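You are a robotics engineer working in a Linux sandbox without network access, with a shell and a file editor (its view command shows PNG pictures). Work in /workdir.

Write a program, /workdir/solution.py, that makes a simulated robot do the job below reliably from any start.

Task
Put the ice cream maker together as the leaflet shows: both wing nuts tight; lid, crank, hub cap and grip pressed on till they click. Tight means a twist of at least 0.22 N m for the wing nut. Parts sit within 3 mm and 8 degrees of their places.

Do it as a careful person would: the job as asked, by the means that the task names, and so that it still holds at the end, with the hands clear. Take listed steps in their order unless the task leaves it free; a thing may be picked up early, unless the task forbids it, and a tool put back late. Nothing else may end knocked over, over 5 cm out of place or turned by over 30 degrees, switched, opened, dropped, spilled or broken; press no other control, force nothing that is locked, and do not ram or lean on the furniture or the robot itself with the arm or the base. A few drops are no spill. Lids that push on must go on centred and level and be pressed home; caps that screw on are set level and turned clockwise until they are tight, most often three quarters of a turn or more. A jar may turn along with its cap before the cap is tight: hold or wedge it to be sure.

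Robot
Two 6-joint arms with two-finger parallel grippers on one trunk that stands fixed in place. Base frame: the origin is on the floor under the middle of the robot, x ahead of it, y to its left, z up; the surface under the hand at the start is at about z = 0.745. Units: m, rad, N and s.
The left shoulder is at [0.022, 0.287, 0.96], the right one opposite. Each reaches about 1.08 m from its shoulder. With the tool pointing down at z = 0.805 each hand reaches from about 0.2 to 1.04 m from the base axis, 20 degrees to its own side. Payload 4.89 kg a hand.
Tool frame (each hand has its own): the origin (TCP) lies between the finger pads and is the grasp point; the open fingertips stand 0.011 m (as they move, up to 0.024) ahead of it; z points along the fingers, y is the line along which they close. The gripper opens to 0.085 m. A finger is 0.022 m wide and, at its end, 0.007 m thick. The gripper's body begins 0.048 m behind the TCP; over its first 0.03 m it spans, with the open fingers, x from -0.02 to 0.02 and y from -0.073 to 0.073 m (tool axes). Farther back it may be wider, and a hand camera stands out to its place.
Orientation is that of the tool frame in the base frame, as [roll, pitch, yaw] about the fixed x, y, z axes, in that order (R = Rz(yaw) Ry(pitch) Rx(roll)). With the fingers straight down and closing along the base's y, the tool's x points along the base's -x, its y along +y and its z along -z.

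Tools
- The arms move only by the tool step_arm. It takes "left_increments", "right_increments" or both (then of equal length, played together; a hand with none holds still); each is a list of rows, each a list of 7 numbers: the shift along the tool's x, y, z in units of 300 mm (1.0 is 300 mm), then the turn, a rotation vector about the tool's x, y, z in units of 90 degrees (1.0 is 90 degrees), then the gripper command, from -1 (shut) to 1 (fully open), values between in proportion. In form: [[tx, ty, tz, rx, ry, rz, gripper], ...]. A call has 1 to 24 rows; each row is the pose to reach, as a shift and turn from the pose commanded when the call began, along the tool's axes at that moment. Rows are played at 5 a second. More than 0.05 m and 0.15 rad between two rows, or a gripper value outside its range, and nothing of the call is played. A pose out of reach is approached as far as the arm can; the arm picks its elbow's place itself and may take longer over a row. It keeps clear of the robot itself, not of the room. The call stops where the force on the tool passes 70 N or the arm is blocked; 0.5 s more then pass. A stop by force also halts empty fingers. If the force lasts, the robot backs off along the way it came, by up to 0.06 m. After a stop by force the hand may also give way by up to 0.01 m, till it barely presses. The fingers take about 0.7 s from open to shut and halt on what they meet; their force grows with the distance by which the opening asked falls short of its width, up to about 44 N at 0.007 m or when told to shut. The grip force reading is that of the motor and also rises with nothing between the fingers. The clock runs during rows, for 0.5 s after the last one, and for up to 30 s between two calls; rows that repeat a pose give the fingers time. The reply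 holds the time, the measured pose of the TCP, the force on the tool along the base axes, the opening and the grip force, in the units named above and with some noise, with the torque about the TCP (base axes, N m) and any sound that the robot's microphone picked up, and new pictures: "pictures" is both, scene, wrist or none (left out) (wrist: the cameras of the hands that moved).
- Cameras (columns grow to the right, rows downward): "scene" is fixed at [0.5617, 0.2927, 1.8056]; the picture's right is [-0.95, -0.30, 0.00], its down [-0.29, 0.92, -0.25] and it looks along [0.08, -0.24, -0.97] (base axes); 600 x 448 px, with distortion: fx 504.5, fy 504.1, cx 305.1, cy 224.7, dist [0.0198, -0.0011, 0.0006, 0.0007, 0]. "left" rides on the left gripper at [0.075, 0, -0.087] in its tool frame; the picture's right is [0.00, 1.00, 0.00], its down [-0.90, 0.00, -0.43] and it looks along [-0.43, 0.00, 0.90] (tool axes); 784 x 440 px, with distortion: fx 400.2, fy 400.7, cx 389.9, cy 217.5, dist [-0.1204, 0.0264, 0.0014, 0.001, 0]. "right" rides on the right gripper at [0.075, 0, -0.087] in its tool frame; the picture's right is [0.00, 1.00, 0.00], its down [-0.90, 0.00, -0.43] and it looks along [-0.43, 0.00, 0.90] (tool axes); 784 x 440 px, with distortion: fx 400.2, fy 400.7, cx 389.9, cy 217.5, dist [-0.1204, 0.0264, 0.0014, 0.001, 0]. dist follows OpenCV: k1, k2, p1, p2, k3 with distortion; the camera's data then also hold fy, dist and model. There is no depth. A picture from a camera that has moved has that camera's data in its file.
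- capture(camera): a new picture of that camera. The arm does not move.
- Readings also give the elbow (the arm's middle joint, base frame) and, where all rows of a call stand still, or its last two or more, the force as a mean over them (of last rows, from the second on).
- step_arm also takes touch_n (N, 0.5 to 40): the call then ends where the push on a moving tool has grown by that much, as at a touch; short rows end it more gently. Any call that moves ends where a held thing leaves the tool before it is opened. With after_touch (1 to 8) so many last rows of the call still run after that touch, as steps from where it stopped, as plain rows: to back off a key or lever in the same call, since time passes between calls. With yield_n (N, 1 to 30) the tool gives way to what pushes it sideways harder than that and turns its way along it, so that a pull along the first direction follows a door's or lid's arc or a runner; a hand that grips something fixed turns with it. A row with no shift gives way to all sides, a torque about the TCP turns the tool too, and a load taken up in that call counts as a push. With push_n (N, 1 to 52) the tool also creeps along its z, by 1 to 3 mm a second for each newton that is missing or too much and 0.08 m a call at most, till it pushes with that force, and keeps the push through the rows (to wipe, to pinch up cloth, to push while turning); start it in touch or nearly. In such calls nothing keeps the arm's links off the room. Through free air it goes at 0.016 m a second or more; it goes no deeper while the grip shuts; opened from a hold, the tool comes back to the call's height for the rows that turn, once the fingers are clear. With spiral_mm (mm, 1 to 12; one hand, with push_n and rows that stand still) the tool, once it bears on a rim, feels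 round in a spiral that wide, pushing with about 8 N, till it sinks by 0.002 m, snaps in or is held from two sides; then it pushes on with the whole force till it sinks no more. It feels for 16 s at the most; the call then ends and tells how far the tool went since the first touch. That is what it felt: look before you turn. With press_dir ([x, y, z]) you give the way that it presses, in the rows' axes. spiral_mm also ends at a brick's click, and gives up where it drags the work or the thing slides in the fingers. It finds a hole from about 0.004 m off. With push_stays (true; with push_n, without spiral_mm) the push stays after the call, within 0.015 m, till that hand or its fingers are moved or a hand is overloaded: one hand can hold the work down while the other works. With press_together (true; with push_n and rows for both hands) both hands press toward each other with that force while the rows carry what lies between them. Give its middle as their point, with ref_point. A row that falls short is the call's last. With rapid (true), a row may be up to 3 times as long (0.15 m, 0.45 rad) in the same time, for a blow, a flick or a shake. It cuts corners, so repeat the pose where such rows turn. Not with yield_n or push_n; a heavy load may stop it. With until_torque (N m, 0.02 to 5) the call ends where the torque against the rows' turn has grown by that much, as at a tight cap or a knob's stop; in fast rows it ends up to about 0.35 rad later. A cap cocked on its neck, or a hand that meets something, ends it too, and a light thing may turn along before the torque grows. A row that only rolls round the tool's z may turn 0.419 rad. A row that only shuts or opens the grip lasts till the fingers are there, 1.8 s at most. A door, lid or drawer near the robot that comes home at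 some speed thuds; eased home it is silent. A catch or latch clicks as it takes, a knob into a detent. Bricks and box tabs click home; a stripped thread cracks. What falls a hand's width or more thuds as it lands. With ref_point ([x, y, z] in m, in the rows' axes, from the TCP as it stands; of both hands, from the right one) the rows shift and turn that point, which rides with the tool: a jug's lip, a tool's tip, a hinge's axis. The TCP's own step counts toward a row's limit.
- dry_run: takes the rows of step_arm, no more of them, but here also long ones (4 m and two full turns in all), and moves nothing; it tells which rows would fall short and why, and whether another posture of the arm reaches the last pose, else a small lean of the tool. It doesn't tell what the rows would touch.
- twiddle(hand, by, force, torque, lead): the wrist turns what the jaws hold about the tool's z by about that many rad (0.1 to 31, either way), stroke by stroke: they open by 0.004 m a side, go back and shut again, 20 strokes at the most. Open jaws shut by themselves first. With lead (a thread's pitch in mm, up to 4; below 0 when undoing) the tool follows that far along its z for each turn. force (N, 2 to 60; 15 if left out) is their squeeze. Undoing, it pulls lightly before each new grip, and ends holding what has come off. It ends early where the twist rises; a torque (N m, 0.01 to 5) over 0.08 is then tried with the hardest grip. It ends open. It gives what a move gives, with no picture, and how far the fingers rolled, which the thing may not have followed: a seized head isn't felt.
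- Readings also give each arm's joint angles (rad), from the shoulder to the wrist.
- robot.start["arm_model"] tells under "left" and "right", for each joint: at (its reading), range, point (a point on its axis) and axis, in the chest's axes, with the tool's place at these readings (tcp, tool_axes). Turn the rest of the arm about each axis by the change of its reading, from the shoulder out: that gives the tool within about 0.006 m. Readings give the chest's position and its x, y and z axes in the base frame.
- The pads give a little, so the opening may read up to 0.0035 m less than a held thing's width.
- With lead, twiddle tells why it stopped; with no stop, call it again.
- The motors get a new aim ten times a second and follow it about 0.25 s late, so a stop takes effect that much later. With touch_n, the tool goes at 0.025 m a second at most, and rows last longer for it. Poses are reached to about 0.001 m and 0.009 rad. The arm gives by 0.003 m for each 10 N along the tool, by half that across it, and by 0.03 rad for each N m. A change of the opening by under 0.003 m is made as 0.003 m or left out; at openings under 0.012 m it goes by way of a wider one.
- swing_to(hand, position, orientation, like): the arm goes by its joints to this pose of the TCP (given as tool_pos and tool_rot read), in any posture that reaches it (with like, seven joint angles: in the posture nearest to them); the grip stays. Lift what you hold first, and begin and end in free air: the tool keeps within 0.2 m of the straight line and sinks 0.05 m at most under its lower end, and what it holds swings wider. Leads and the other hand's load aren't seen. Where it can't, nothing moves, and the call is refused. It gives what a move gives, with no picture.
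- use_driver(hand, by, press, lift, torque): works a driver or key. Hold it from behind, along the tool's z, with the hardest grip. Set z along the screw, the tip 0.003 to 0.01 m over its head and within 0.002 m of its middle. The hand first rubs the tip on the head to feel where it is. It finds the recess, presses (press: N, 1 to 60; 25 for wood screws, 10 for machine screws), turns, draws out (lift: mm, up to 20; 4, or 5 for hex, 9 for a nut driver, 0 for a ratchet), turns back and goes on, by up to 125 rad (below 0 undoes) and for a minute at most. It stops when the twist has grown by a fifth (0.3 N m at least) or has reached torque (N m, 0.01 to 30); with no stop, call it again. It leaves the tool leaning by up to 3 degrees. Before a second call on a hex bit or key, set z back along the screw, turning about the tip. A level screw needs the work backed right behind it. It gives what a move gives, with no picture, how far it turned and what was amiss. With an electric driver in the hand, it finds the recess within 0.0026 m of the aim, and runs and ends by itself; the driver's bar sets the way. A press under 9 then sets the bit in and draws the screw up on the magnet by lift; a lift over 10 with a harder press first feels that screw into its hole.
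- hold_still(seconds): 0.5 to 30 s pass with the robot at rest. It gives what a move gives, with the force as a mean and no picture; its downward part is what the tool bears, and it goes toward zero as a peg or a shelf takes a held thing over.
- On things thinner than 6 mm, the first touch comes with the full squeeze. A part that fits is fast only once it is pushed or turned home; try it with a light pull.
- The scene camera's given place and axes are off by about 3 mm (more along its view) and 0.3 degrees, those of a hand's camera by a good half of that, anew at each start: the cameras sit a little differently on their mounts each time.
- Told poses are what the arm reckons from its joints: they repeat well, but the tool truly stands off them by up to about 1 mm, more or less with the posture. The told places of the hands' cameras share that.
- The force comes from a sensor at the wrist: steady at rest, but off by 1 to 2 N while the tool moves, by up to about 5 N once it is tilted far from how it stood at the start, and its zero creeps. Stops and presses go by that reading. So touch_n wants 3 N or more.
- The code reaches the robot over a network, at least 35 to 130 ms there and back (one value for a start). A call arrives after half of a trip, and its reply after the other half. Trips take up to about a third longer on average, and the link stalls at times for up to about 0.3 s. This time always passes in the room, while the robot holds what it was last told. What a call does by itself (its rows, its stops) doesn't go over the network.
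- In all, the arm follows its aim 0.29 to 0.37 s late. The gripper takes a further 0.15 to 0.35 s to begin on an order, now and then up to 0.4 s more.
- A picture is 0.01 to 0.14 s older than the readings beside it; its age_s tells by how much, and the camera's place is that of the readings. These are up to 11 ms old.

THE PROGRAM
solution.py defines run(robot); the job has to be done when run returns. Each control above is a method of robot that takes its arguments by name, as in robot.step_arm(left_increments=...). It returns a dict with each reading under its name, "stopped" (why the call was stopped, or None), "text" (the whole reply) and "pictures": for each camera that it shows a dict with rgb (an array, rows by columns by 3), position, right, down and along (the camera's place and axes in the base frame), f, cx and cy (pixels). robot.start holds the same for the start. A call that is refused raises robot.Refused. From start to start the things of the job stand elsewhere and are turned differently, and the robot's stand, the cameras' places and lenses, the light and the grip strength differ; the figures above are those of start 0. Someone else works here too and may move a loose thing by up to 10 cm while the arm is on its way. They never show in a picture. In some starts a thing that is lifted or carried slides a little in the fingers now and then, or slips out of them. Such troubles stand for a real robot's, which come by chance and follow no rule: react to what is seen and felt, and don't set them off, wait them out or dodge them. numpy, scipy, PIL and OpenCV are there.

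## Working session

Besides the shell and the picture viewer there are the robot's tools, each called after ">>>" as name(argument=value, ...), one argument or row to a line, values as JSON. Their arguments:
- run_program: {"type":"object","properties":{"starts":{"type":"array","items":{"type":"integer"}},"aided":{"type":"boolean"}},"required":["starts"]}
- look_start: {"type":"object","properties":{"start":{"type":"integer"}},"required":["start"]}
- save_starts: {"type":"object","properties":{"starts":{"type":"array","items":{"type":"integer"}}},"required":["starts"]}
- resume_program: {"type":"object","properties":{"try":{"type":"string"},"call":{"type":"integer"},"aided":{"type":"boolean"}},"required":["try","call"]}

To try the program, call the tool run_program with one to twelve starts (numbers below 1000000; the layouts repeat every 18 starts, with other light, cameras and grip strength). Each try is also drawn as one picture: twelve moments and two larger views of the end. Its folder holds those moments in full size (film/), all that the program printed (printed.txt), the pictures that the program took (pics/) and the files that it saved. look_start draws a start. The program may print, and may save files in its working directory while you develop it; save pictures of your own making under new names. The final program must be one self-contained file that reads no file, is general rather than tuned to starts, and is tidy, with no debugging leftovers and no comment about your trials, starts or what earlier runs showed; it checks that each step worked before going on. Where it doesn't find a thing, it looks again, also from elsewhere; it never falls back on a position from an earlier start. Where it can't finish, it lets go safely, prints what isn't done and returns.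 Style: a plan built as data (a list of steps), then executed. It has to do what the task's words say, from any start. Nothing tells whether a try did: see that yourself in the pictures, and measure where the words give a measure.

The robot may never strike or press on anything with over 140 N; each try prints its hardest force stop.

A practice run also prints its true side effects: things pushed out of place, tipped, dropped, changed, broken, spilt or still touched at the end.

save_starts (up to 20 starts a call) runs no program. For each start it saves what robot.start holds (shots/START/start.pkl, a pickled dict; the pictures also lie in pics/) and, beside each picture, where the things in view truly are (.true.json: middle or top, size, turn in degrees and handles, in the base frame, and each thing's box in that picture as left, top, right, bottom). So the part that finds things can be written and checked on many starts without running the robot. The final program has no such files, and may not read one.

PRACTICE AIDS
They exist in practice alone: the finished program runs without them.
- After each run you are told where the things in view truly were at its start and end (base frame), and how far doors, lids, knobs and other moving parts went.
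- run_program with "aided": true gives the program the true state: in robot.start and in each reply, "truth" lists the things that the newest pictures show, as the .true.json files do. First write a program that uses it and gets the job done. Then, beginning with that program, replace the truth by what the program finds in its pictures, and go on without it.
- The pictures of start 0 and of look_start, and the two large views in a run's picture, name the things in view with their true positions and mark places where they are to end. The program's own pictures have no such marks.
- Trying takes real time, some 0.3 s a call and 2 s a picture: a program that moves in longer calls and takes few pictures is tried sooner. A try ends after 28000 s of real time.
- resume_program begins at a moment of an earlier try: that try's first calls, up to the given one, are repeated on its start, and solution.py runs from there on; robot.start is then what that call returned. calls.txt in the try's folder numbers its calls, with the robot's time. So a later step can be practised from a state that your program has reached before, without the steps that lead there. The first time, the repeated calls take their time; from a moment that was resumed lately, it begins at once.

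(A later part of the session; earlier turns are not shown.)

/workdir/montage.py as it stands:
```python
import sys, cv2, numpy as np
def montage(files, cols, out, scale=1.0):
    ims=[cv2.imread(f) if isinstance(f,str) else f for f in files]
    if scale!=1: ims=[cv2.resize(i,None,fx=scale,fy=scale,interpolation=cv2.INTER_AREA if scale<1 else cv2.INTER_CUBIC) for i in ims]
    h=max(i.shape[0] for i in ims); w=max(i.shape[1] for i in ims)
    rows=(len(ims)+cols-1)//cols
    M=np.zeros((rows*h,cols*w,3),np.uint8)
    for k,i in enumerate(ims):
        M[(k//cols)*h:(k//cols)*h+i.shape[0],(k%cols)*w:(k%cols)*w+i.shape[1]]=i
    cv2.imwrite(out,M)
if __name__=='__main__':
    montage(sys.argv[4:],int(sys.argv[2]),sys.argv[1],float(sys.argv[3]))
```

```bash
cd /workdir; python3 - <<'E'
import json, pickle
def T(s):
    d={}
    for c in ['scene','right','left']:
        for i,t in enumerate(json.load(open(f'/workdir/shots/{s}/pics/000_{c}.true.json'))['things']):
            d[(t['name'],tuple(t['centre']),t['yaw'],t['tilt'])]=t
    return set(d)
for s in list(range(18,36))+[1006,50009]:
    a,b=T(s),T(s%18)
    st=pickle.load(open(f'shots/{s}/start.pkl','rb'))
    print(s,s%18,'diff',sorted(a^b), st['left_tool_pos'],st['pictures']['scene']['position'],st['pictures']['left']['f'],st['pictures']['left']['dist'],st['pictures']['right']['cx'])
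E
python3 montage.py v/a.png 3 1 shots/{18,19,20,21,22,23,34,1006,50009}/pics/000_scene.png
```

```text
18 0 diff [] [0.6763, 0.2295, 1.0481] [ 0.4931 -0.0994  1.8274] 400.2 [-0.1204  0.0264  0.0014  0.001   0.    ] 389.9
19 1 diff [('first ice cream maker parts board', (0.767, 0.459, 0.756), -95.0, 0)] [0.5038, 0.2466, 1.0997] [0.4569 0.3182 1.8867] 400.2 [-0.1204  0.0264  0.0014  0.001   0.    ] 389.9
20 2 diff [] [0.5315, 0.178, 1.0828] [0.546  0.2732 1.8267] 400.2 [-0.1204  0.0264  0.0014  0.001   0.    ] 389.9
21 3 diff [('hub cap', (0.653, -0.47, 0.764), -77.0, 0), ('hub cap', (0.654, -0.47, 0.764), -77.0, 0), ('second ice cream maker parts board', (0.644, -0.338, 0.759), -92.0, 0), ('second ice cream maker parts board', (0.644, -0.337, 0.759), -92.0, 0)] [0.5502, 0.1047, 1.1316] [0.4944 0.0439 1.8814] 400.2 [-0.1204  0.0264  0.0014  0.001   0.    ] 389.9
22 4 diff [] [0.5271, 0.1907, 1.0514] [ 0.6723 -0.7275  1.5962] 400.2 [-0.1204  0.0264  0.0014  0.001   0.    ] 389.9
23 5 diff [] [0.5928, 0.3092, 1.1014] [0.6012 0.4599 1.8696] 400.2 [-0.1204  0.0264  0.0014  0.001   0.    ] 389.9
24 6 diff [] [0.5738, 0.1825, 1.0957] [0.5292 0.3544 1.8236] 400.2 [-0.1204  0.0264  0.0014  0.001   0.    ] 389.9
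25 7 diff [] [0.5975, 0.1726, 1.0547] [ 0.3049 -0.1005  2.1704] 400.2 [-0.1204  0.0264  0.0014  0.001   0.    ] 389.9
26 8 diff [] [0.6481, 0.2324, 1.0761] [-0.0071  0.8321  2.3048] 400.2 [-0.1204  0.0264  0.0014  0.001   0.    ] 389.9
27 9 diff [('crank grip', (0.854, -0.302, 0.758), -83.0, 87), ('crank grip', (0.854, -0.301, 0.758), -83.0, 87), ('dasher', (1.042, 0.348, 0.764), -91.0, 100), ('dasher', (1.042, 0.349, 0.764), -91.0, 100), ('first ice cream maker parts board', (0.769, 0.409, 0.756), -87.0, 0)] [0.65, 0.3353, 1.0985] [ 0.5817 -0.1686  1.8373] 400.2 [-0.1204  0.0264  0.0014  0.001   0.    ] 389.9
28 10 diff [('shaft bushing', (0.584, 0.119, 0.765), 147.0, 0), ('shaft bushing', (0.584, 0.12, 0.765), 147.0, 0)] [0.5523, 0.0958, 1.061] [ 0.2135 -0.1142  2.203 ] 400.2 [-0.1204  0.0264  0.0014  0.001   0.    ] 389.9
29 11 diff [] [0.6061, 0.2931, 1.1193] [ 0.5667 -0.251   1.8356] 400.2 [-0.1204  0.0264  0.0014  0.001   0.    ] 389.9
30 12 diff [('ice cream maker tub', (0.663, 0.098, 0.826), 113.0, 0), ('ice cream maker tub', (0.663, 0.099, 0.826), 113.0, 0)] [0.6099, 0.2974, 1.0969] [ 0.4511 -0.0078  1.8466] 400.2 [-0.1204  0.0264  0.0014  0.001   0.    ] 389.9
31 13 diff [] [0.5502, 0.2316, 1.1167] [0.4498 0.2392 1.8429] 400.2 [-0.1204  0.0264  0.0014  0.001   0.    ] 389.9
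32 14 diff [('first ice cream maker parts board', (0.678, 0.297, 0.756), -93.0, 0), ('first ice cream maker parts board', (0.678, 0.298, 0.756), -93.0, 0), ('freezer crank', (0.529, -0.284, 0.762), 41.0, 90), ('freezer crank', (0.529, -0.283, 0.762), 41.0, 90), ('wing nut', (0.629, -0.241, 0.765), -21.0, 0), ('wing nut', (0.629, -0.24, 0.765), -21.0, 0)] [0.5432, 0.1379, 1.1214] [0.4228 0.0051 1.857 ] 400.2 [-0.1204  0.0264  0.0014  0.001   0.    ] 389.9
33 15 diff [('ice cream maker leaflet', (0.969, 0.191, 0.878), -82.0, 0)] [0.6499, 0.3426, 1.0957] [0.2059 0.0815 1.857 ] 400.2 [-0.1204  0.0264  0.0014  0.001   0.    ] 389.9
34 16 diff [('second ice cream maker parts board', (0.775, -0.325, 0.759), -86.0, 0)] [0.5775, 0.182, 1.1045] [0.5376 0.1333 1.8817] 400.2 [-0.1204  0.0264  0.0014  0.001   0.    ] 389.9
35 17 diff [] [0.5194, 0.2104, 1.0602] [0.5248 0.1941 1.8232] 400.2 [-0.1204  0.0264  0.0014  0.001   0.    ] 389.9
1006 16 diff [('second ice cream maker parts board', (0.775, -0.325, 0.759), -86.0, 0)] [0.5413, 0.1451, 1.0431] [0.5187 0.0549 1.8908] 400.2 [-0.1204  0.0264  0.0014  0.001   0.    ] 389.9
50009 5 diff [] [0.6091, 0.2891, 1.1326] [ 0.1683 -0.663   1.3292] 400.2 [-0.1204  0.0264  0.0014  0.001   0.    ] 389.9
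```

View /workdir/v/a.png

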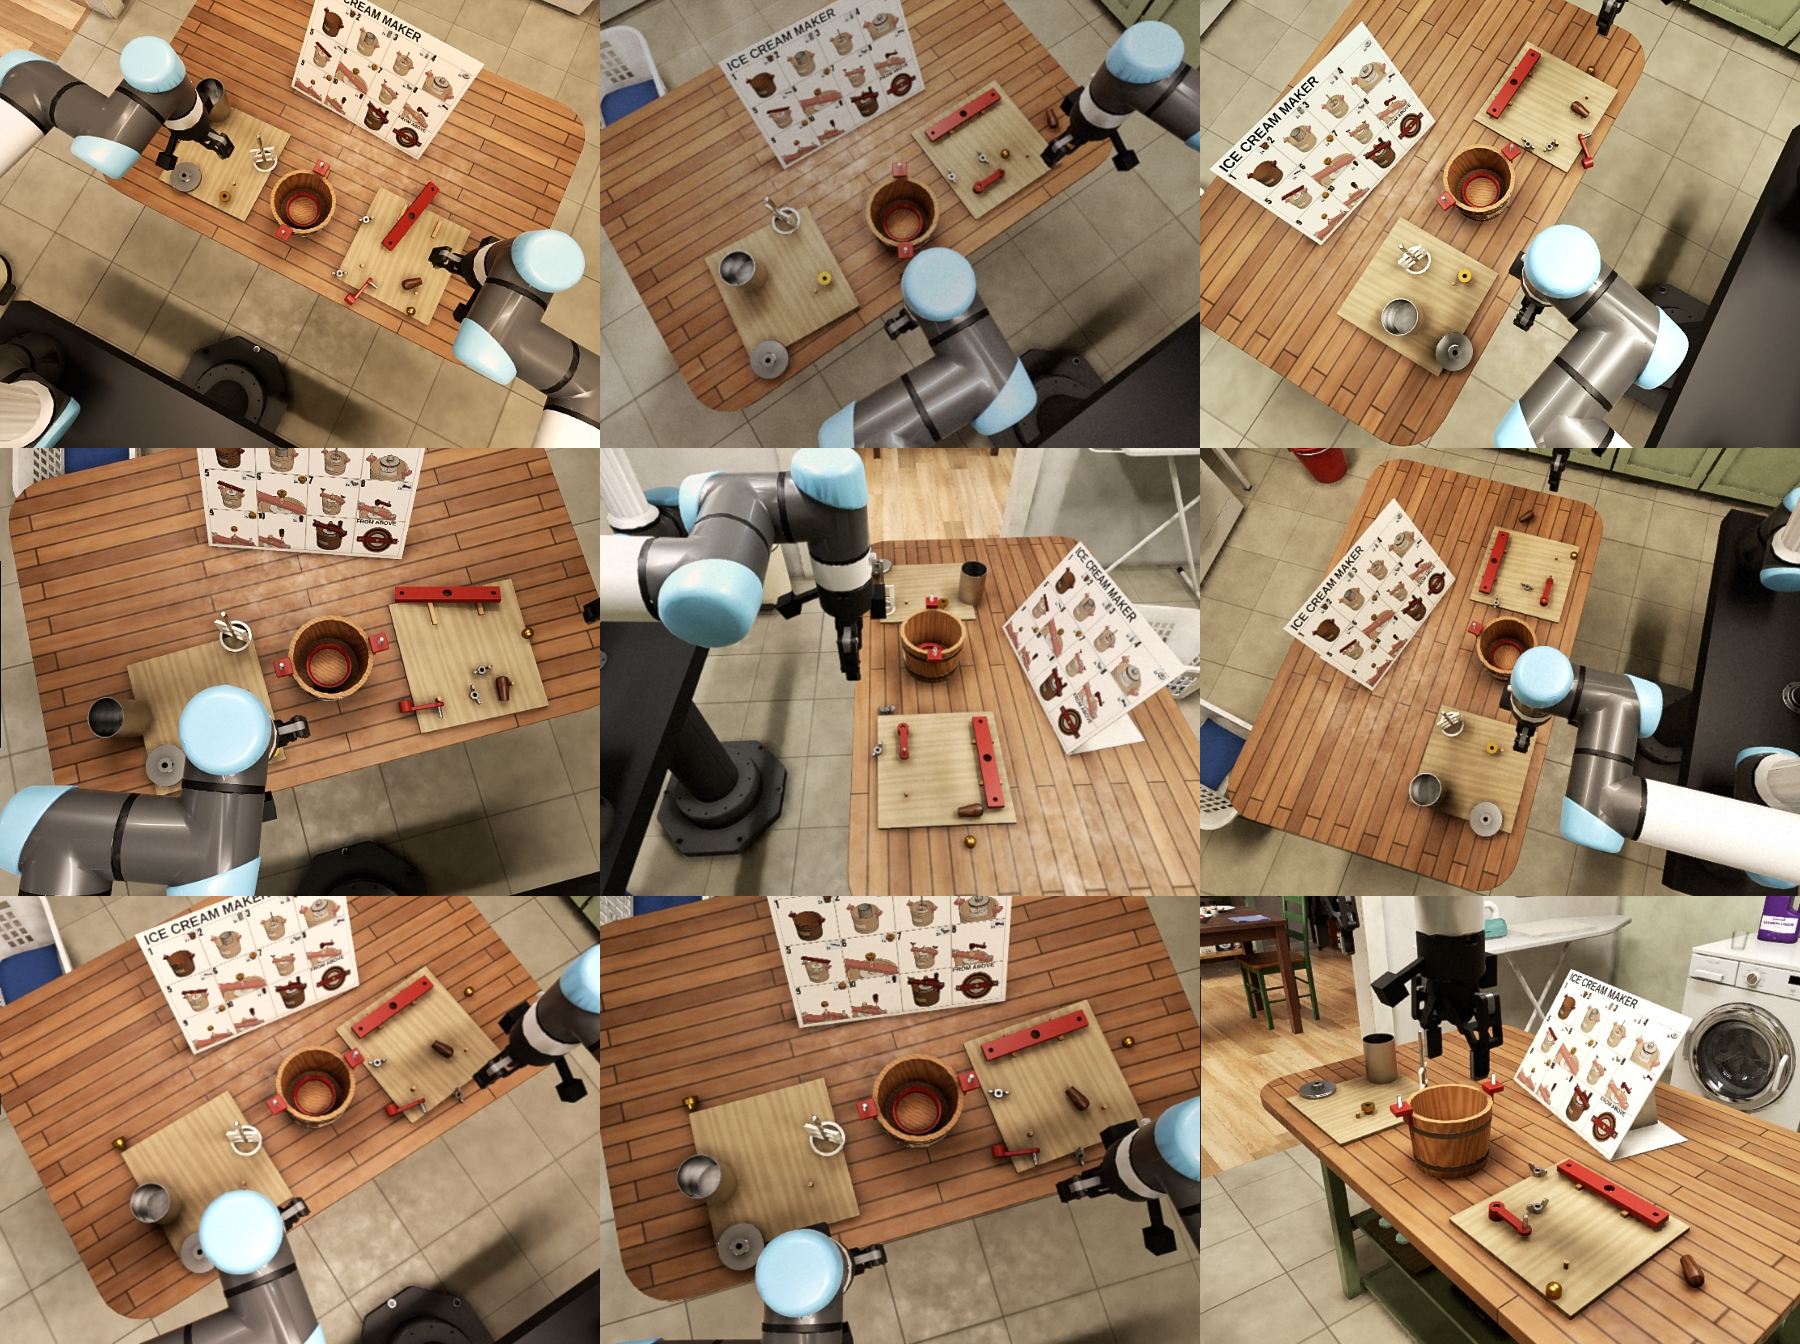

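```bash
mkdir -p /workdir/dev && cd /workdir && cat > dev/exlib.py <<'E'
import numpy as np, cv2, pickle, json, time
from scipy.spatial.transform import Rotation as Rot
np.set_printoptions(precision=4, suppress=True, linewidth=160)
def unit(v):
    v=np.asarray(v,float); return v/np.linalg.norm(v)
def TT(R,p):
    T=np.eye(4); T[:3,:3]=R; T[:3,3]=p; return T
def rot(axis,a): return Rot.from_rotvec(unit(axis)*a).as_matrix()
DOWN=np.array([[-1.,0,0],[0,1,0],[0,0,-1]])
CAM=TT(np.array([[0,1,0],[-0.9022,0,-0.4315],[-0.4315,0,0.9022]]).T,[0.075,0,-0.087])
class X:
    def __init__(s,robot):
        s.r=robot; s.last=robot.start; s.g={'left':1.,'right':1.}; s.n=0
    def pose(s,h): return TT(Rot.from_euler('xyz',s.last[h+'_tool_rot']).as_matrix(),s.last[h+'_tool_pos'])
    def rows(s,h,T,g,step=0.04,astep=0.13):
        D=np.linalg.inv(s.pose(h))@T
        rv=Rot.from_matrix(D[:3,:3]).as_rotvec(); t=D[:3,3]
        n=max(1,int(np.ceil(max(np.linalg.norm(t)/step,np.linalg.norm(rv)/astep))))
        return [list(t*k/n/0.3)+list(rv*k/n/(np.pi/2))+[g] for k in range(1,n+1)]
    def move(s,h,T,g=None,step=0.04,astep=0.13,**kw):
        if g is not None: s.g[h]=g
        for _ in range(6):
            r=s.rows(h,T,s.g[h],step,astep)
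            s.last=s.r.step_arm(**{h+'_increments':r[:24]},**kw)
            if s.last['stopped']: print('STOP',s.last['stopped']); break
            if len(r)<=24: break
        D=np.linalg.inv(s.pose(h))@T
        print(h,'t',s.last['time_s'],'err',D[:3,3],Rot.from_matrix(D[:3,:3]).as_rotvec(),'F',s.last[h+'_ft_force'],'q',s.last[h+'_joint angles'])
        return s.last
    def grip(s,h,g,n=1):
        s.g[h]=g
        s.last=s.r.step_arm(**{h+'_increments':[[0,0,0,0,0,0,g]]*n})
        print('grip',g,s.last[h+'_gripper_width'],s.last[h+'_finger_force'],s.last['time_s'])
    def snap(s,cam,name):
        r=s.r.capture(camera=cam)
        p=r['pictures'][cam]
        pickle.dump({'pic':p,'truth':r.get('truth'),'read':{k:v for k,v in r.items() if k not in('pictures','truth')}},open(f'{name}.pkl','wb'))
        cv2.imwrite(f'{name}.png',p['rgb'][:,:,::-1])
        return r
def look(eye,target,down=(1,0,0)):
    a=unit(np.array(target)-eye); d=np.array(down,float); d=unit(d-a*(a@d)); r=np.cross(d,a)
    return TT(np.array([r,d,a]).T,eye)@np.linalg.inv(CAM)
E
cat > dev/e1.py <<'E'
def run(robot):
    x=X(robot)
    print([m for m in dir(robot) if not m.startswith('_')])
    print(robot.start.get('truth'))
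    h='left'
    c=np.array([0.969,0.191,0.878])
    n=unit([-np.cos(np.radians(8))*0.8,-np.sin(np.radians(8))*0.8,0.6])
    side=np.array([-np.sin(np.radians(8)),np.cos(np.radians(8)),0]); up=np.cross(side,n); up*=np.sign(up[2])
    x.move(h,look(c+n*0.42,c,up)); r=x.snap(h,'leaf_all'); print(r['text']); print(r.keys())
    for i,(a,b) in enumerate([(0.1,0.07),(-0.1,0.07),(-0.1,-0.01),(0.1,-0.01),(0.1,-0.08),(-0.1,-0.08)]):
        t=c+side*a+up*(b+0.0)
        x.move(h,look(t+n*0.2,t,up)); x.snap(h,f'leaf{i}')
    x.snap('scene','scene')
E
cat dev/exlib.py dev/e1.py > solution.py
```

```text
(no output)
```

>>> run_program(
  starts=[15],
  aided=true,
)

```text
start 15: the program ran to its end; ended at 15 s after 15 calls; force stops 0; side effects: none; picture: runs/004_start15/film.png
truly, at the start (base frame, m): ice cream maker tub middle [0.614, 0.085, 0.826], turned -95.0 degrees; cream can middle [0.709, 0.413, 0.807], turned 98.0 degrees; dasher middle [0.738, 0.304, 0.841], turned 58.0 degrees; freezer bridge middle [0.733, -0.155, 0.769], turned 78.0 degrees; shaft bushing middle [0.769, 0.506, 0.755], turned 95.0 degrees; cream can lid middle [0.505, 0.485, 0.767], turned -125.0 degrees; wing nut middle [0.626, -0.071, 0.765], turned -89.0 degrees; wing nut middle [0.567, -0.208, 0.765], turned 43.0 degrees; freezer crank middle [0.472, -0.157, 0.762], turned 46.0 degrees; hub cap middle [0.587, -0.304, 0.764], turned -25.0 degrees; crank grip middle [0.71, -0.344, 0.758], turned -75.0 degrees; second ice cream maker parts board middle [0.62, -0.19, 0.759], turned -90.0 degrees; first ice cream maker parts board middle [0.619, 0.426, 0.756], turned -91.0 degrees
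truly, at the end (base frame, m): ice cream maker tub middle [0.614, 0.085, 0.826], turned -95.0 degrees; cream can middle [0.709, 0.413, 0.807], turned 98.0 degrees; dasher middle [0.738, 0.304, 0.841], turned 58.0 degrees; freezer bridge middle [0.733, -0.155, 0.769], turned 78.0 degrees; shaft bushing middle [0.769, 0.506, 0.755], turned 95.0 degrees; wing nut middle [0.626, -0.071, 0.765], turned -89.0 degrees; wing nut middle [0.567, -0.208, 0.765], turned 43.0 degrees; freezer crank middle [0.472, -0.157, 0.762], turned 46.0 degrees; hub cap middle [0.587, -0.304, 0.764], turned -25.0 degrees; crank grip middle [0.71, -0.344, 0.758], turned -75.0 degrees; ice cream maker leaflet middle [0.969, 0.191, 0.878], turned -82.0 degrees; second ice cream maker parts board middle [0.62, -0.19, 0.759], turned -90.0 degrees
}, {'name': 'freezer bridge', 'centre': [0.733, -0.155, 0.769], 'size': [0.216, 0.034, 0.012], 'yaw': 78.0, 'tilt': 0, 'foot_top_z': [0.763, 0.775]}, {'name': 'shaft bushing', 'centre': [0.769, 0.506, 0.755], 'size': [0.03, 0.03, 0.021], 'yaw': 95.0, 'tilt': 0, 'foot_top_z': [0.745, 0.766]}, {'name': 'cream can lid', 'centre': [0.505, 0.485, 0.767], 'size': [0.084, 0.084, 0.024], 'yaw': -125.0, 'tilt': 0, 'foot_top_z': [0.755, 0.779]}, {'name': 'wing nut', 'centre': [0.626, -0.071, 0.765], 'size': [0.043, 0.018, 0.02], 'yaw': -89.0, 'tilt': 0, 'foot_top_z': [0.755, 0.775]}, {'name': 'wing nut', 'centre': [0.567, -0.208, 0.765], 'size': [0.043, 0.018, 0.02], 'yaw': 43.0, 'tilt': 0, 'foot_top_z': [0.755, 0.775]}, {'name': 'freezer crank', 'centre': [0.472, -0.157, 0.762], 'size': [0.09, 0.026, 0.046], 'yaw': 46.0, 'tilt': 90, 'foot_top_z': [0.743, 0.78]}, {'name': 'hub cap', 'centre': [0.587, -0.304, 0.764], 'size': [0.022, 0.022, 0.018], 'yaw': -25.0, 'tilt':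 0, 'foot_top_z': [0.755, 0.773]}, {'name': 'crank grip', 'centre': [0.71, -0.344, 0.758], 'size': [0.027, 0.027, 0.05], 'yaw': -75.0, 'tilt': 86, 'foot_top_z': [0.738, 0.777]}, {'name': 'second ice cream maker parts board', 'centre': [0.62, -0.19, 0.759], 'size': [0.27, 0.28, 0.028], 'yaw': -90.0, 'tilt': 0, 'foot_top_z': [0.745, 0.773]}, {'name': 'first ice cream maker parts board', 'centre': [0.619, 0.426, 0.756], 'size': [0.27, 0.28, 0.023], 'yaw': -91.0, 'tilt': 0, 'foot_top_z': [0.745, 0.768]}]
left t 2.1 err [ 0.0002 -0.0003 -0.0001] [ 0.0036 -0.0032 -0.    ] F [-0.9, -0.8, -0.5] q [0.239, 0.363, 0.0, 1.459, 2.271, 1.745, 0.339]
taken
dict_keys(['stopped', 'text', 'taken', 'truth', 'pictures'])
left t 4.5 err [0.0004 0.0002 0.0001] [0.0013 0.0018 0.0017] F [-1.4, -0.8, 0.3] q [0.017, 0.792, 0.0, 0.979, 2.25, 1.644, 0.141]
left t 6.3 err [-0.001   0.0016  0.0013] [-0.0007  0.0018  0.0017] F [-0.6, -1.2, 0.6] q [0.255, 1.105, 0.0, 0.384, 1.941, 1.751, 0.354]
left t 7.7 err [ 0.0007 -0.0015  0.0003] [-0.0027  0.0058  0.0017] F [-0.9, -0.7, 0.1] q [0.274, 0.955, 0.0, 0.841, 2.248, 1.758, 0.37]
left t 10.5 err [ 0.001   0.0003 -0.0006] [-0.0026 -0.0062 -0.008 ] F [-0.9, -0.7, -0.5] q [0.026, 0.733, 0.0, 1.255, 2.456, 1.644, 0.14]
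left t 11.7 err [ 0.      0.0009 -0.0001] [ 0.0004 -0.0032 -0.    ] F [-1.2, -1.3, 0.2] q [0.038, 0.712, 0.0, 1.457, 2.641, 1.653, 0.159]
left t 14.4 err [ 0.0006 -0.0012 -0.0003] [-0.0007  0.0058  0.0017] F [-1.5, -1.1, 0.2] q [0.295, 0.909, 0.0, 1.079, 2.436, 1.768, 0.391]
```

```bash
cd /workdir; ls -R runs/004_start15; cat runs/004_start15/calls.txt; head -c 600 runs/004_start15/printed.txt; cd runs/004_start15; python3 - <<'E'
import cv2,glob
import sys; sys.path.insert(0,'/workdir')
from montage import montage
fs=sorted(glob.glob('**/leaf[0-9].png',recursive=True))
ims=[cv2.imread(f)[::-1,::-1] for f in fs]
montage(ims,2,'/workdir/v/a.png',1.2)
E
```

```text
runs/004_start15:
calls.txt
film
film.png
leaf0.pkl
leaf0.png
leaf1.pkl
leaf1.png
leaf2.pkl
leaf2.png
leaf3.pkl
leaf3.png
leaf4.pkl
leaf4.png
leaf5.pkl
leaf5.png
leaf_all.pkl
leaf_all.png
pics
printed.txt
scene.pkl
scene.png
solution.py

runs/004_start15/film:
00_0s.png
01_0s.png
02_6s.png
03_6s.png
04_6s.png
05_12s.png
06_12s.png
07_15s.png
08_15s.png
09_15s.png
10_15s.png
11_15s.png

runs/004_start15/pics:
000_left.json
000_left.png
000_right.json
000_right.png
000_scene.json
000_scene.png
002_left.json
002_left.png
004_left.json
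004_left.png
007_left.json
007_left.png
009_left.json
009_left.png
011_left.json
011_left.png
014_left.json
014_left.png
016_left.json
016_left.png
017_scene.json
017_scene.png
1 2.1 s step_arm
2 2.2 s capture
3 4.5 s step_arm
4 4.6 s capture
5 6.3 s step_arm
6 6.4 s capture
7 7.7 s step_arm
8 7.8 s capture
9 10.5 s step_arm
10 10.5 s capture
11 11.7 s step_arm
12 11.8 s capture
13 14.4 s step_arm
14 14.5 s capture
15 14.6 s capture
['Refused', 'start']
[{'name': 'ice cream maker tub', 'centre': [0.614, 0.085, 0.826], 'size': [0.216, 0.16, 0.163], 'yaw': -95.0, 'tilt': 0, 'foot_top_z': [0.745, 0.908]}, {'name': 'cream can', 'centre': [0.709, 0.413, 0.807], 'size': [0.076, 0.076, 0.105], 'yaw': 98.0, 'tilt': 0, 'foot_top_z': [0.755, 0.86]}, {'name': 'dasher', 'centre': [0.738, 0.304, 0.841], 'size': [0.068, 0.068, 0.172], 'yaw': 58.0, 'tilt': 0, 'foot_top_z': [0.755, 0.927]}, {'name': 'freezer bridge', 'centre': [0.733, -0.155, 0.769], 'size': [0.216, 0.034, 0.012], 'yaw': 78.0, 'tilt': 0, 'foot_top_z': [0.763, 0.775]}, {'
```

View /workdir/v/a.png

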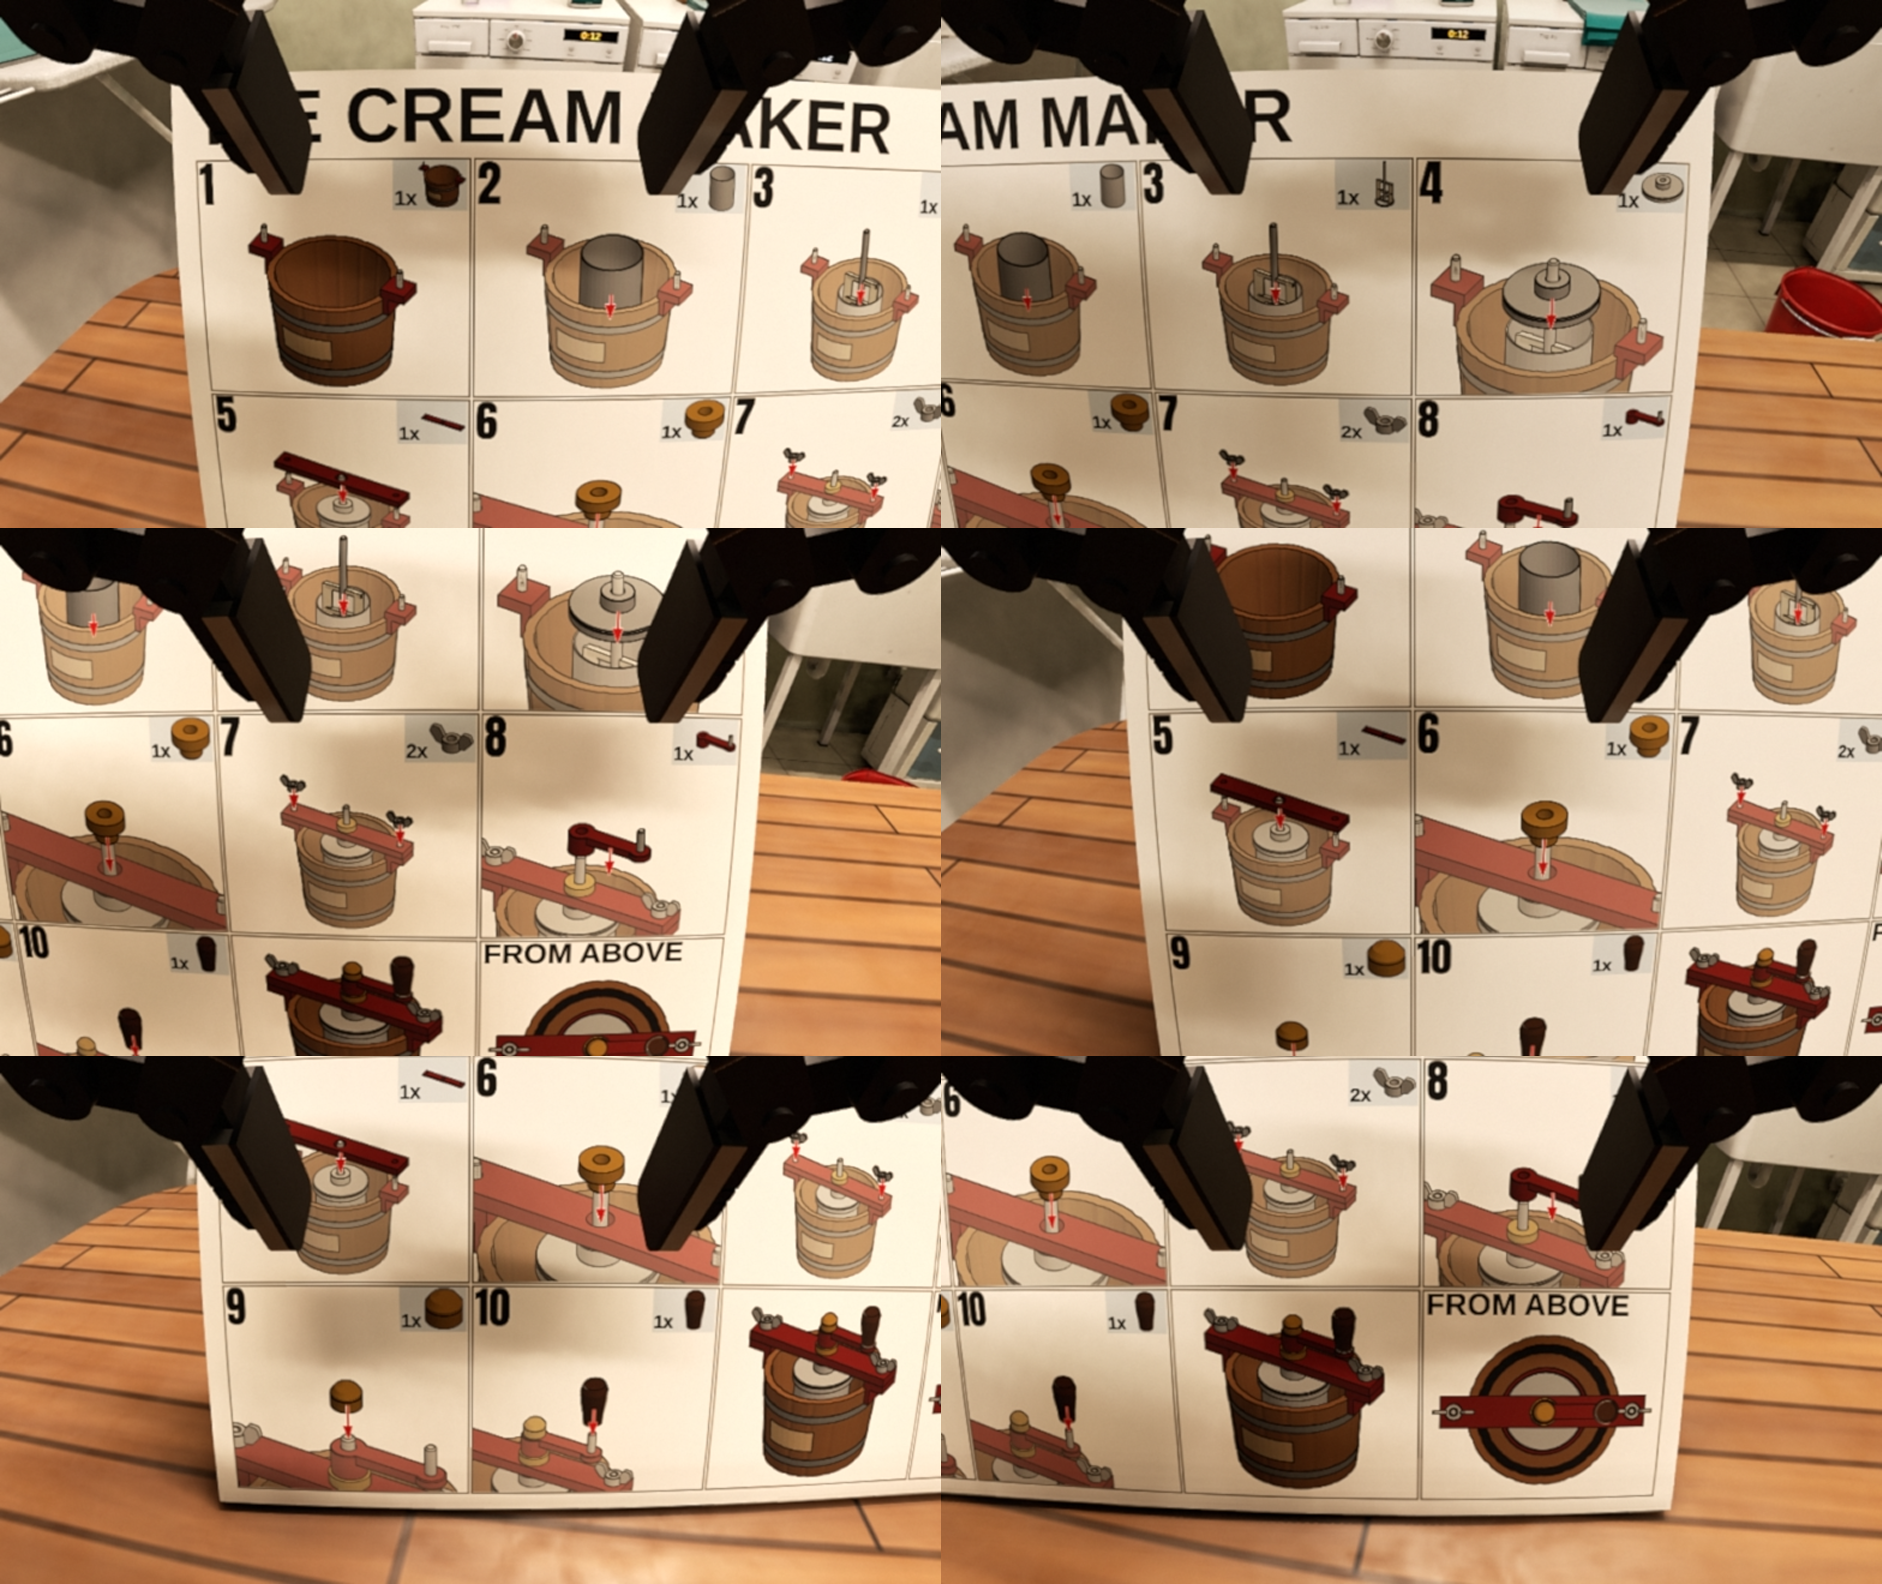

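View /workdir/runs/004_start15/film.png

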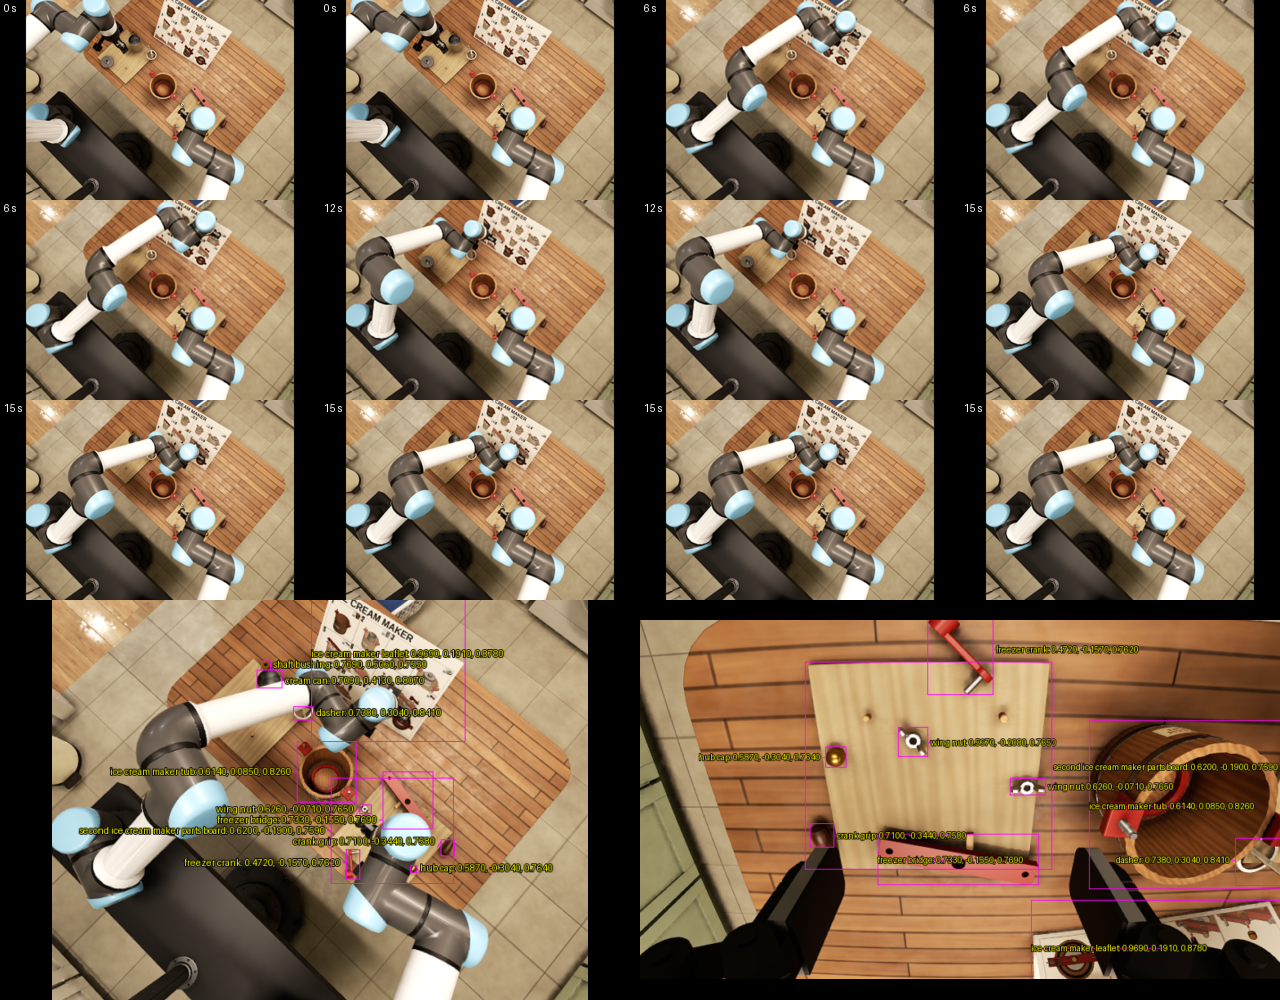

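```bash
cd /workdir && cat > dev/e2.py <<'E'
def run(robot):
    x=X(robot)
    tr=robot.start['truth']
    names={'ice cream maker tub':'tub','cream can':'can','dasher':'dasher','freezer bridge':'bridge','shaft bushing':'bush','cream can lid':'lid','wing nut':'nut','freezer crank':'crank','hub cap':'cap','crank grip':'grip'}
    k=0
    home={h:x.pose(h) for h in('left','right')}
    def shot(h,c,d,el,az,name):
        v=np.array([-np.cos(np.radians(el))*np.cos(np.radians(az)),-np.cos(np.radians(el))*np.sin(np.radians(az)),np.sin(np.radians(el))])
        dn=np.array([np.cos(np.radians(az)),np.sin(np.radians(az)),0.3])
        T=look(c+v*d,c,dn)
        x.move(h,T); x.snap(h,name)
    for t in tr:
        if t['name'] not in names: continue
        n=names[t['name']]; c=np.array(t['centre']); k+=1
        h='left' if c[1]>0.1 else 'right'
        if n=='tub':
            c[2]=0.88
            P=x.pose('left'); P[1,3]=0.4; x.move('left',P)
            for i,(el,az) in enumerate([(90,0),(60,0),(60,50),(45,50)]): shot(h,c,0.24,el,az,f'{n}{k}_{i}')
        elif n in('dasher','can'):
            c[2]+=0.02
            for i,(el,az) in enumerate([(90,0),(60,0),(55,-60),(45,-40)]): shot(h,c,0.23,el,az,f'{n}{k}_{i}')
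        else:
            az0=-15 if h=='left' else 15
            d=0.19 if n=='bridge' else 0.15
            for i,(el,az) in enumerate([(90,0),(64,0)]): shot(h,c,d,el,az,f'{n}{k}_{i}')
        P=x.pose(h); P[2,3]=1.08; P[:3,:3]=DOWN; x.move(h,P)
        if n=='tub': x.move(h,home[h])
E
cat dev/exlib.py dev/e2.py > solution.py
```

```text
(no output)
```

>>> run_program(
  starts=[2],
  aided=true,
)

```text
start 2: the program ran to its end; ended at 84 s after 69 calls; force stops 1, the hardest at 112 N; side effects: none; picture: runs/005_start2/film.png
truly, at the start (base frame, m): ice cream maker tub middle [0.767, 0.004, 0.826], turned -111.0 degrees; cream can middle [0.755, 0.349, 0.807], turned 38.0 degrees; dasher middle [0.815, 0.226, 0.841], turned 68.0 degrees; freezer bridge middle [0.845, -0.292, 0.769], turned -92.0 degrees; shaft bushing middle [0.694, 0.202, 0.765], turned -80.0 degrees; cream can lid middle [0.626, 0.359, 0.766], turned -47.0 degrees; wing nut middle [0.73, -0.164, 0.765], turned 167.0 degrees; wing nut middle [0.681, -0.185, 0.765], turned -104.0 degrees; freezer crank middle [0.594, -0.227, 0.762], turned -40.0 degrees; hub cap middle [0.691, -0.435, 0.758], turned -55.0 degrees; crank grip middle [0.662, -0.312, 0.768], turned 79.0 degrees; first ice cream maker parts board middle [0.77, 0.29, 0.756], turned -90.0 degrees; second ice cream maker parts board middle [0.745, -0.289, 0.759], turned -92.0 degrees
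truly, at the end (base frame, m): ice cream maker tub middle [0.762, 0.0, 0.826], turned -121.0 degrees; cream can middle [0.755, 0.349, 0.807], turned 38.0 degrees; dasher middle [0.819, 0.228, 0.841], turned 73.0 degrees; freezer bridge middle [0.845, -0.292, 0.769], turned -92.0 degrees; shaft bushing middle [0.694, 0.202, 0.765], turned -80.0 degrees; cream can lid middle [0.626, 0.359, 0.766], turned -47.0 degrees; wing nut middle [0.73, -0.164, 0.765], turned 167.0 degrees; wing nut middle [0.681, -0.185, 0.765], turned -104.0 degrees; freezer crank middle [0.594, -0.227, 0.762], turned -40.0 degrees; hub cap middle [0.691, -0.435, 0.758], turned -55.0 degrees; crank grip middle [0.662, -0.312, 0.768], turned 79.0 degrees; second ice cream maker parts board middle [0.745, -0.289, 0.759], turned -92.0 degrees; first ice cream maker parts board middle [0.77, 0.29, 0.756], turned -90.0 degrees
0.0, 1.216, 1.634, 1.567, 0.122]
left t 49.1 err [ 0.0013 -0.0002  0.0002] [-0.0033 -0.0009 -0.0005] F [0.2, -0.2, 0.2] q [-0.106, 0.705, 0.0, 1.454, 1.716, 1.614, -0.096]
left t 50.7 err [ 0.0001 -0.0004 -0.    ] [0.0004 0.0013 0.0016] F [0.5, -0.3, -0.2] q [-0.129, 0.466, 0.0, 1.915, 2.389, 1.569, -0.127]
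left t 53.0 err [-0.0004  0.0015  0.0005] [0.0066 0.004  0.0016] F [0.2, -0.1, 0.0] q [-0.124, 0.176, 0.0, 1.539, 1.719, 1.576, -0.122]
right t 55.3 err [-0.0003 -0.     -0.0003] [-0.0023  0.0031  0.0014] F [0.9, 1.1, 1.3] q [0.15, 1.038, 0.0, 0.819, 1.419, 1.51, 0.134]
right t 56.9 err [0.0003 0.0004 0.0006] [ 0.0016 -0.0057 -0.0036] F [1.1, -0.4, -0.5] q [0.173, 0.742, 0.0, 1.415, 2.161, 1.571, 0.176]
right t 59.1 err [-0.0009 -0.0006 -0.0001] [-0.0006  0.003   0.0006] F [0.4, 0.1, -0.7] q [0.175, 0.546, 0.0, 1.03, 1.58, 1.571, 0.175]
right t 61.3 err [-0.0003 -0.0001  0.0002] [-0.0018  0.0011  0.0004] F [0.5, 1.7, 1.6] q [0.133, 0.894, 0.0, 1.098, 1.55, 1.517, 0.119]
right t 62.9 err [ 0.0001 -0.0001 -0.0006] [ 0.0036 -0.0027  0.0016] F [0.1, 0.2, -0.6] q [0.155, 0.641, 0.0, 1.611, 2.257, 1.569, 0.154]
right t 65.1 err [-0.0002  0.0002 -0.0001] [0.0016 0.002  0.0016] F [-0.5, 0.6, -1.1] q [0.155, 0.407, 0.0, 1.237, 1.646, 1.569, 0.154]
right t 67.5 err [-0.0005  0.0007 -0.0002] [ 0.0006 -0.0019 -0.0004] F [0.3, 1.3, 0.9] q [0.087, 0.691, 0.0, 1.489, 1.735, 1.532, 0.079]
right t 69.1 err [0.0001 0.     0.0006] [-0.0016  0.0013 -0.0016] F [-0.6, 0.4, -0.4] q [0.108, 0.469, 0.0, 1.922, 2.402, 1.574, 0.11]
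right t 71.3 err [-0.0004 -0.001   0.0001] [-0.0006 -0.     -0.0016] F [-0.2, 0.8, -0.3] q [0.108, 0.175, 0.0, 1.541, 1.716, 1.571, 0.11]
right t 74.1 err [ 0.0006  0.0003 -0.0003] [ 0.0023 -0.0029 -0.0014] F [0.0, 1.7, 1.1] q [-0.197, 0.846, 0.0, 1.213, 1.618, 1.653, -0.176]
right t 75.7 err [0.0003 0.0002 0.0007] [-0.0016  0.0043  0.0016] F [0.0, 0.5, 0.0] q [-0.234, 0.588, 0.0, 1.726, 2.328, 1.569, -0.236]
right t 77.9 err [ 0.0001 -0.0002 -0.0005] [ 0.0016 -0.002   0.0016] F [-0.2, 0.0, -0.6] q [-0.234, 0.33, 0.0, 1.342, 1.67, 1.569, -0.236]
right t 80.2 err [0.0001 0.     0.0003] [-0.0031  0.0011  0.0032] F [0.6, 1.3, 1.2] q [-0.035, 0.784, 0.0, 1.299, 1.639, 1.588, -0.035]
right t 81.9 err [-0.0002  0.0002 -0.0005] [-0.0036 -0.0057 -0.0056] F [0.0, 0.2, -0.2] q [-0.042, 0.541, 0.0, 1.778, 2.321, 1.574, -0.037]
right t 84.1 err [-0.0008  0.0005  0.0004] [0.0056 0.005  0.0036] F [-0.5, 0.3, -1.1] q [-0.045, 0.274, 0.0, 1.417, 1.695, 1.566, -0.051]
```

```bash
cd /workdir/runs/005_start2; grep -B2 -A2 STOP printed.txt; ls *.png; python3 ../../montage.py ../../v/a.png 2 1.2 tub1_*.png can2_0.png can2_2.png;  python3 ../../montage.py ../../v/b.png 2 1.2 dasher3_*.png bridge4_*.png
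```

```text
right t 38.9 err [ 0.     -0.      0.0006] [ 0.0036 -0.0027  0.0004] F [0.1, 0.4, -0.2] q [-0.009, 0.829, 0.0, 1.138, 1.972, 1.567, -0.009]
right t 41.0 err [-0.0009 -0.0001 -0.0002] [ 0.0004  0.002  -0.0004] F [-0.4, 0.2, -0.8] q [-0.009, 0.738, 0.0, 0.712, 1.45, 1.571, -0.009]
STOP stopped in row 8 (left hand): the force on the tool passed its limit at 112 N (the readings are from after the stop); the commanded pose is now the measured one
left t 43.3 err [ 0.0063 -0.0054  0.0558] [-0.0059  0.2181  0.0215] F [0.2, -0.3, 0.9] q [0.103, 0.768, 0.0, 1.197, 1.738, 1.545, 0.124]
left t 44.5 err [-0.0026 -0.0023  0.006 ] [-0.0014 -0.0517 -0.0086] F [0.6, 0.2, -0.1] q [0.122, 0.653, 0.0, 1.552, 2.161, 1.564, 0.113]
bridge4_0.png
bridge4_1.png
bush5_0.png
bush5_1.png
can2_0.png
can2_1.png
can2_2.png
can2_3.png
cap10_0.png
cap10_1.png
crank9_0.png
crank9_1.png
dasher3_0.png
dasher3_1.png
dasher3_2.png
dasher3_3.png
film.png
grip11_0.png
grip11_1.png
lid6_0.png
lid6_1.png
nut7_0.png
nut7_1.png
nut8_0.png
nut8_1.png
tub1_0.png
tub1_1.png
tub1_2.png
tub1_3.png
```

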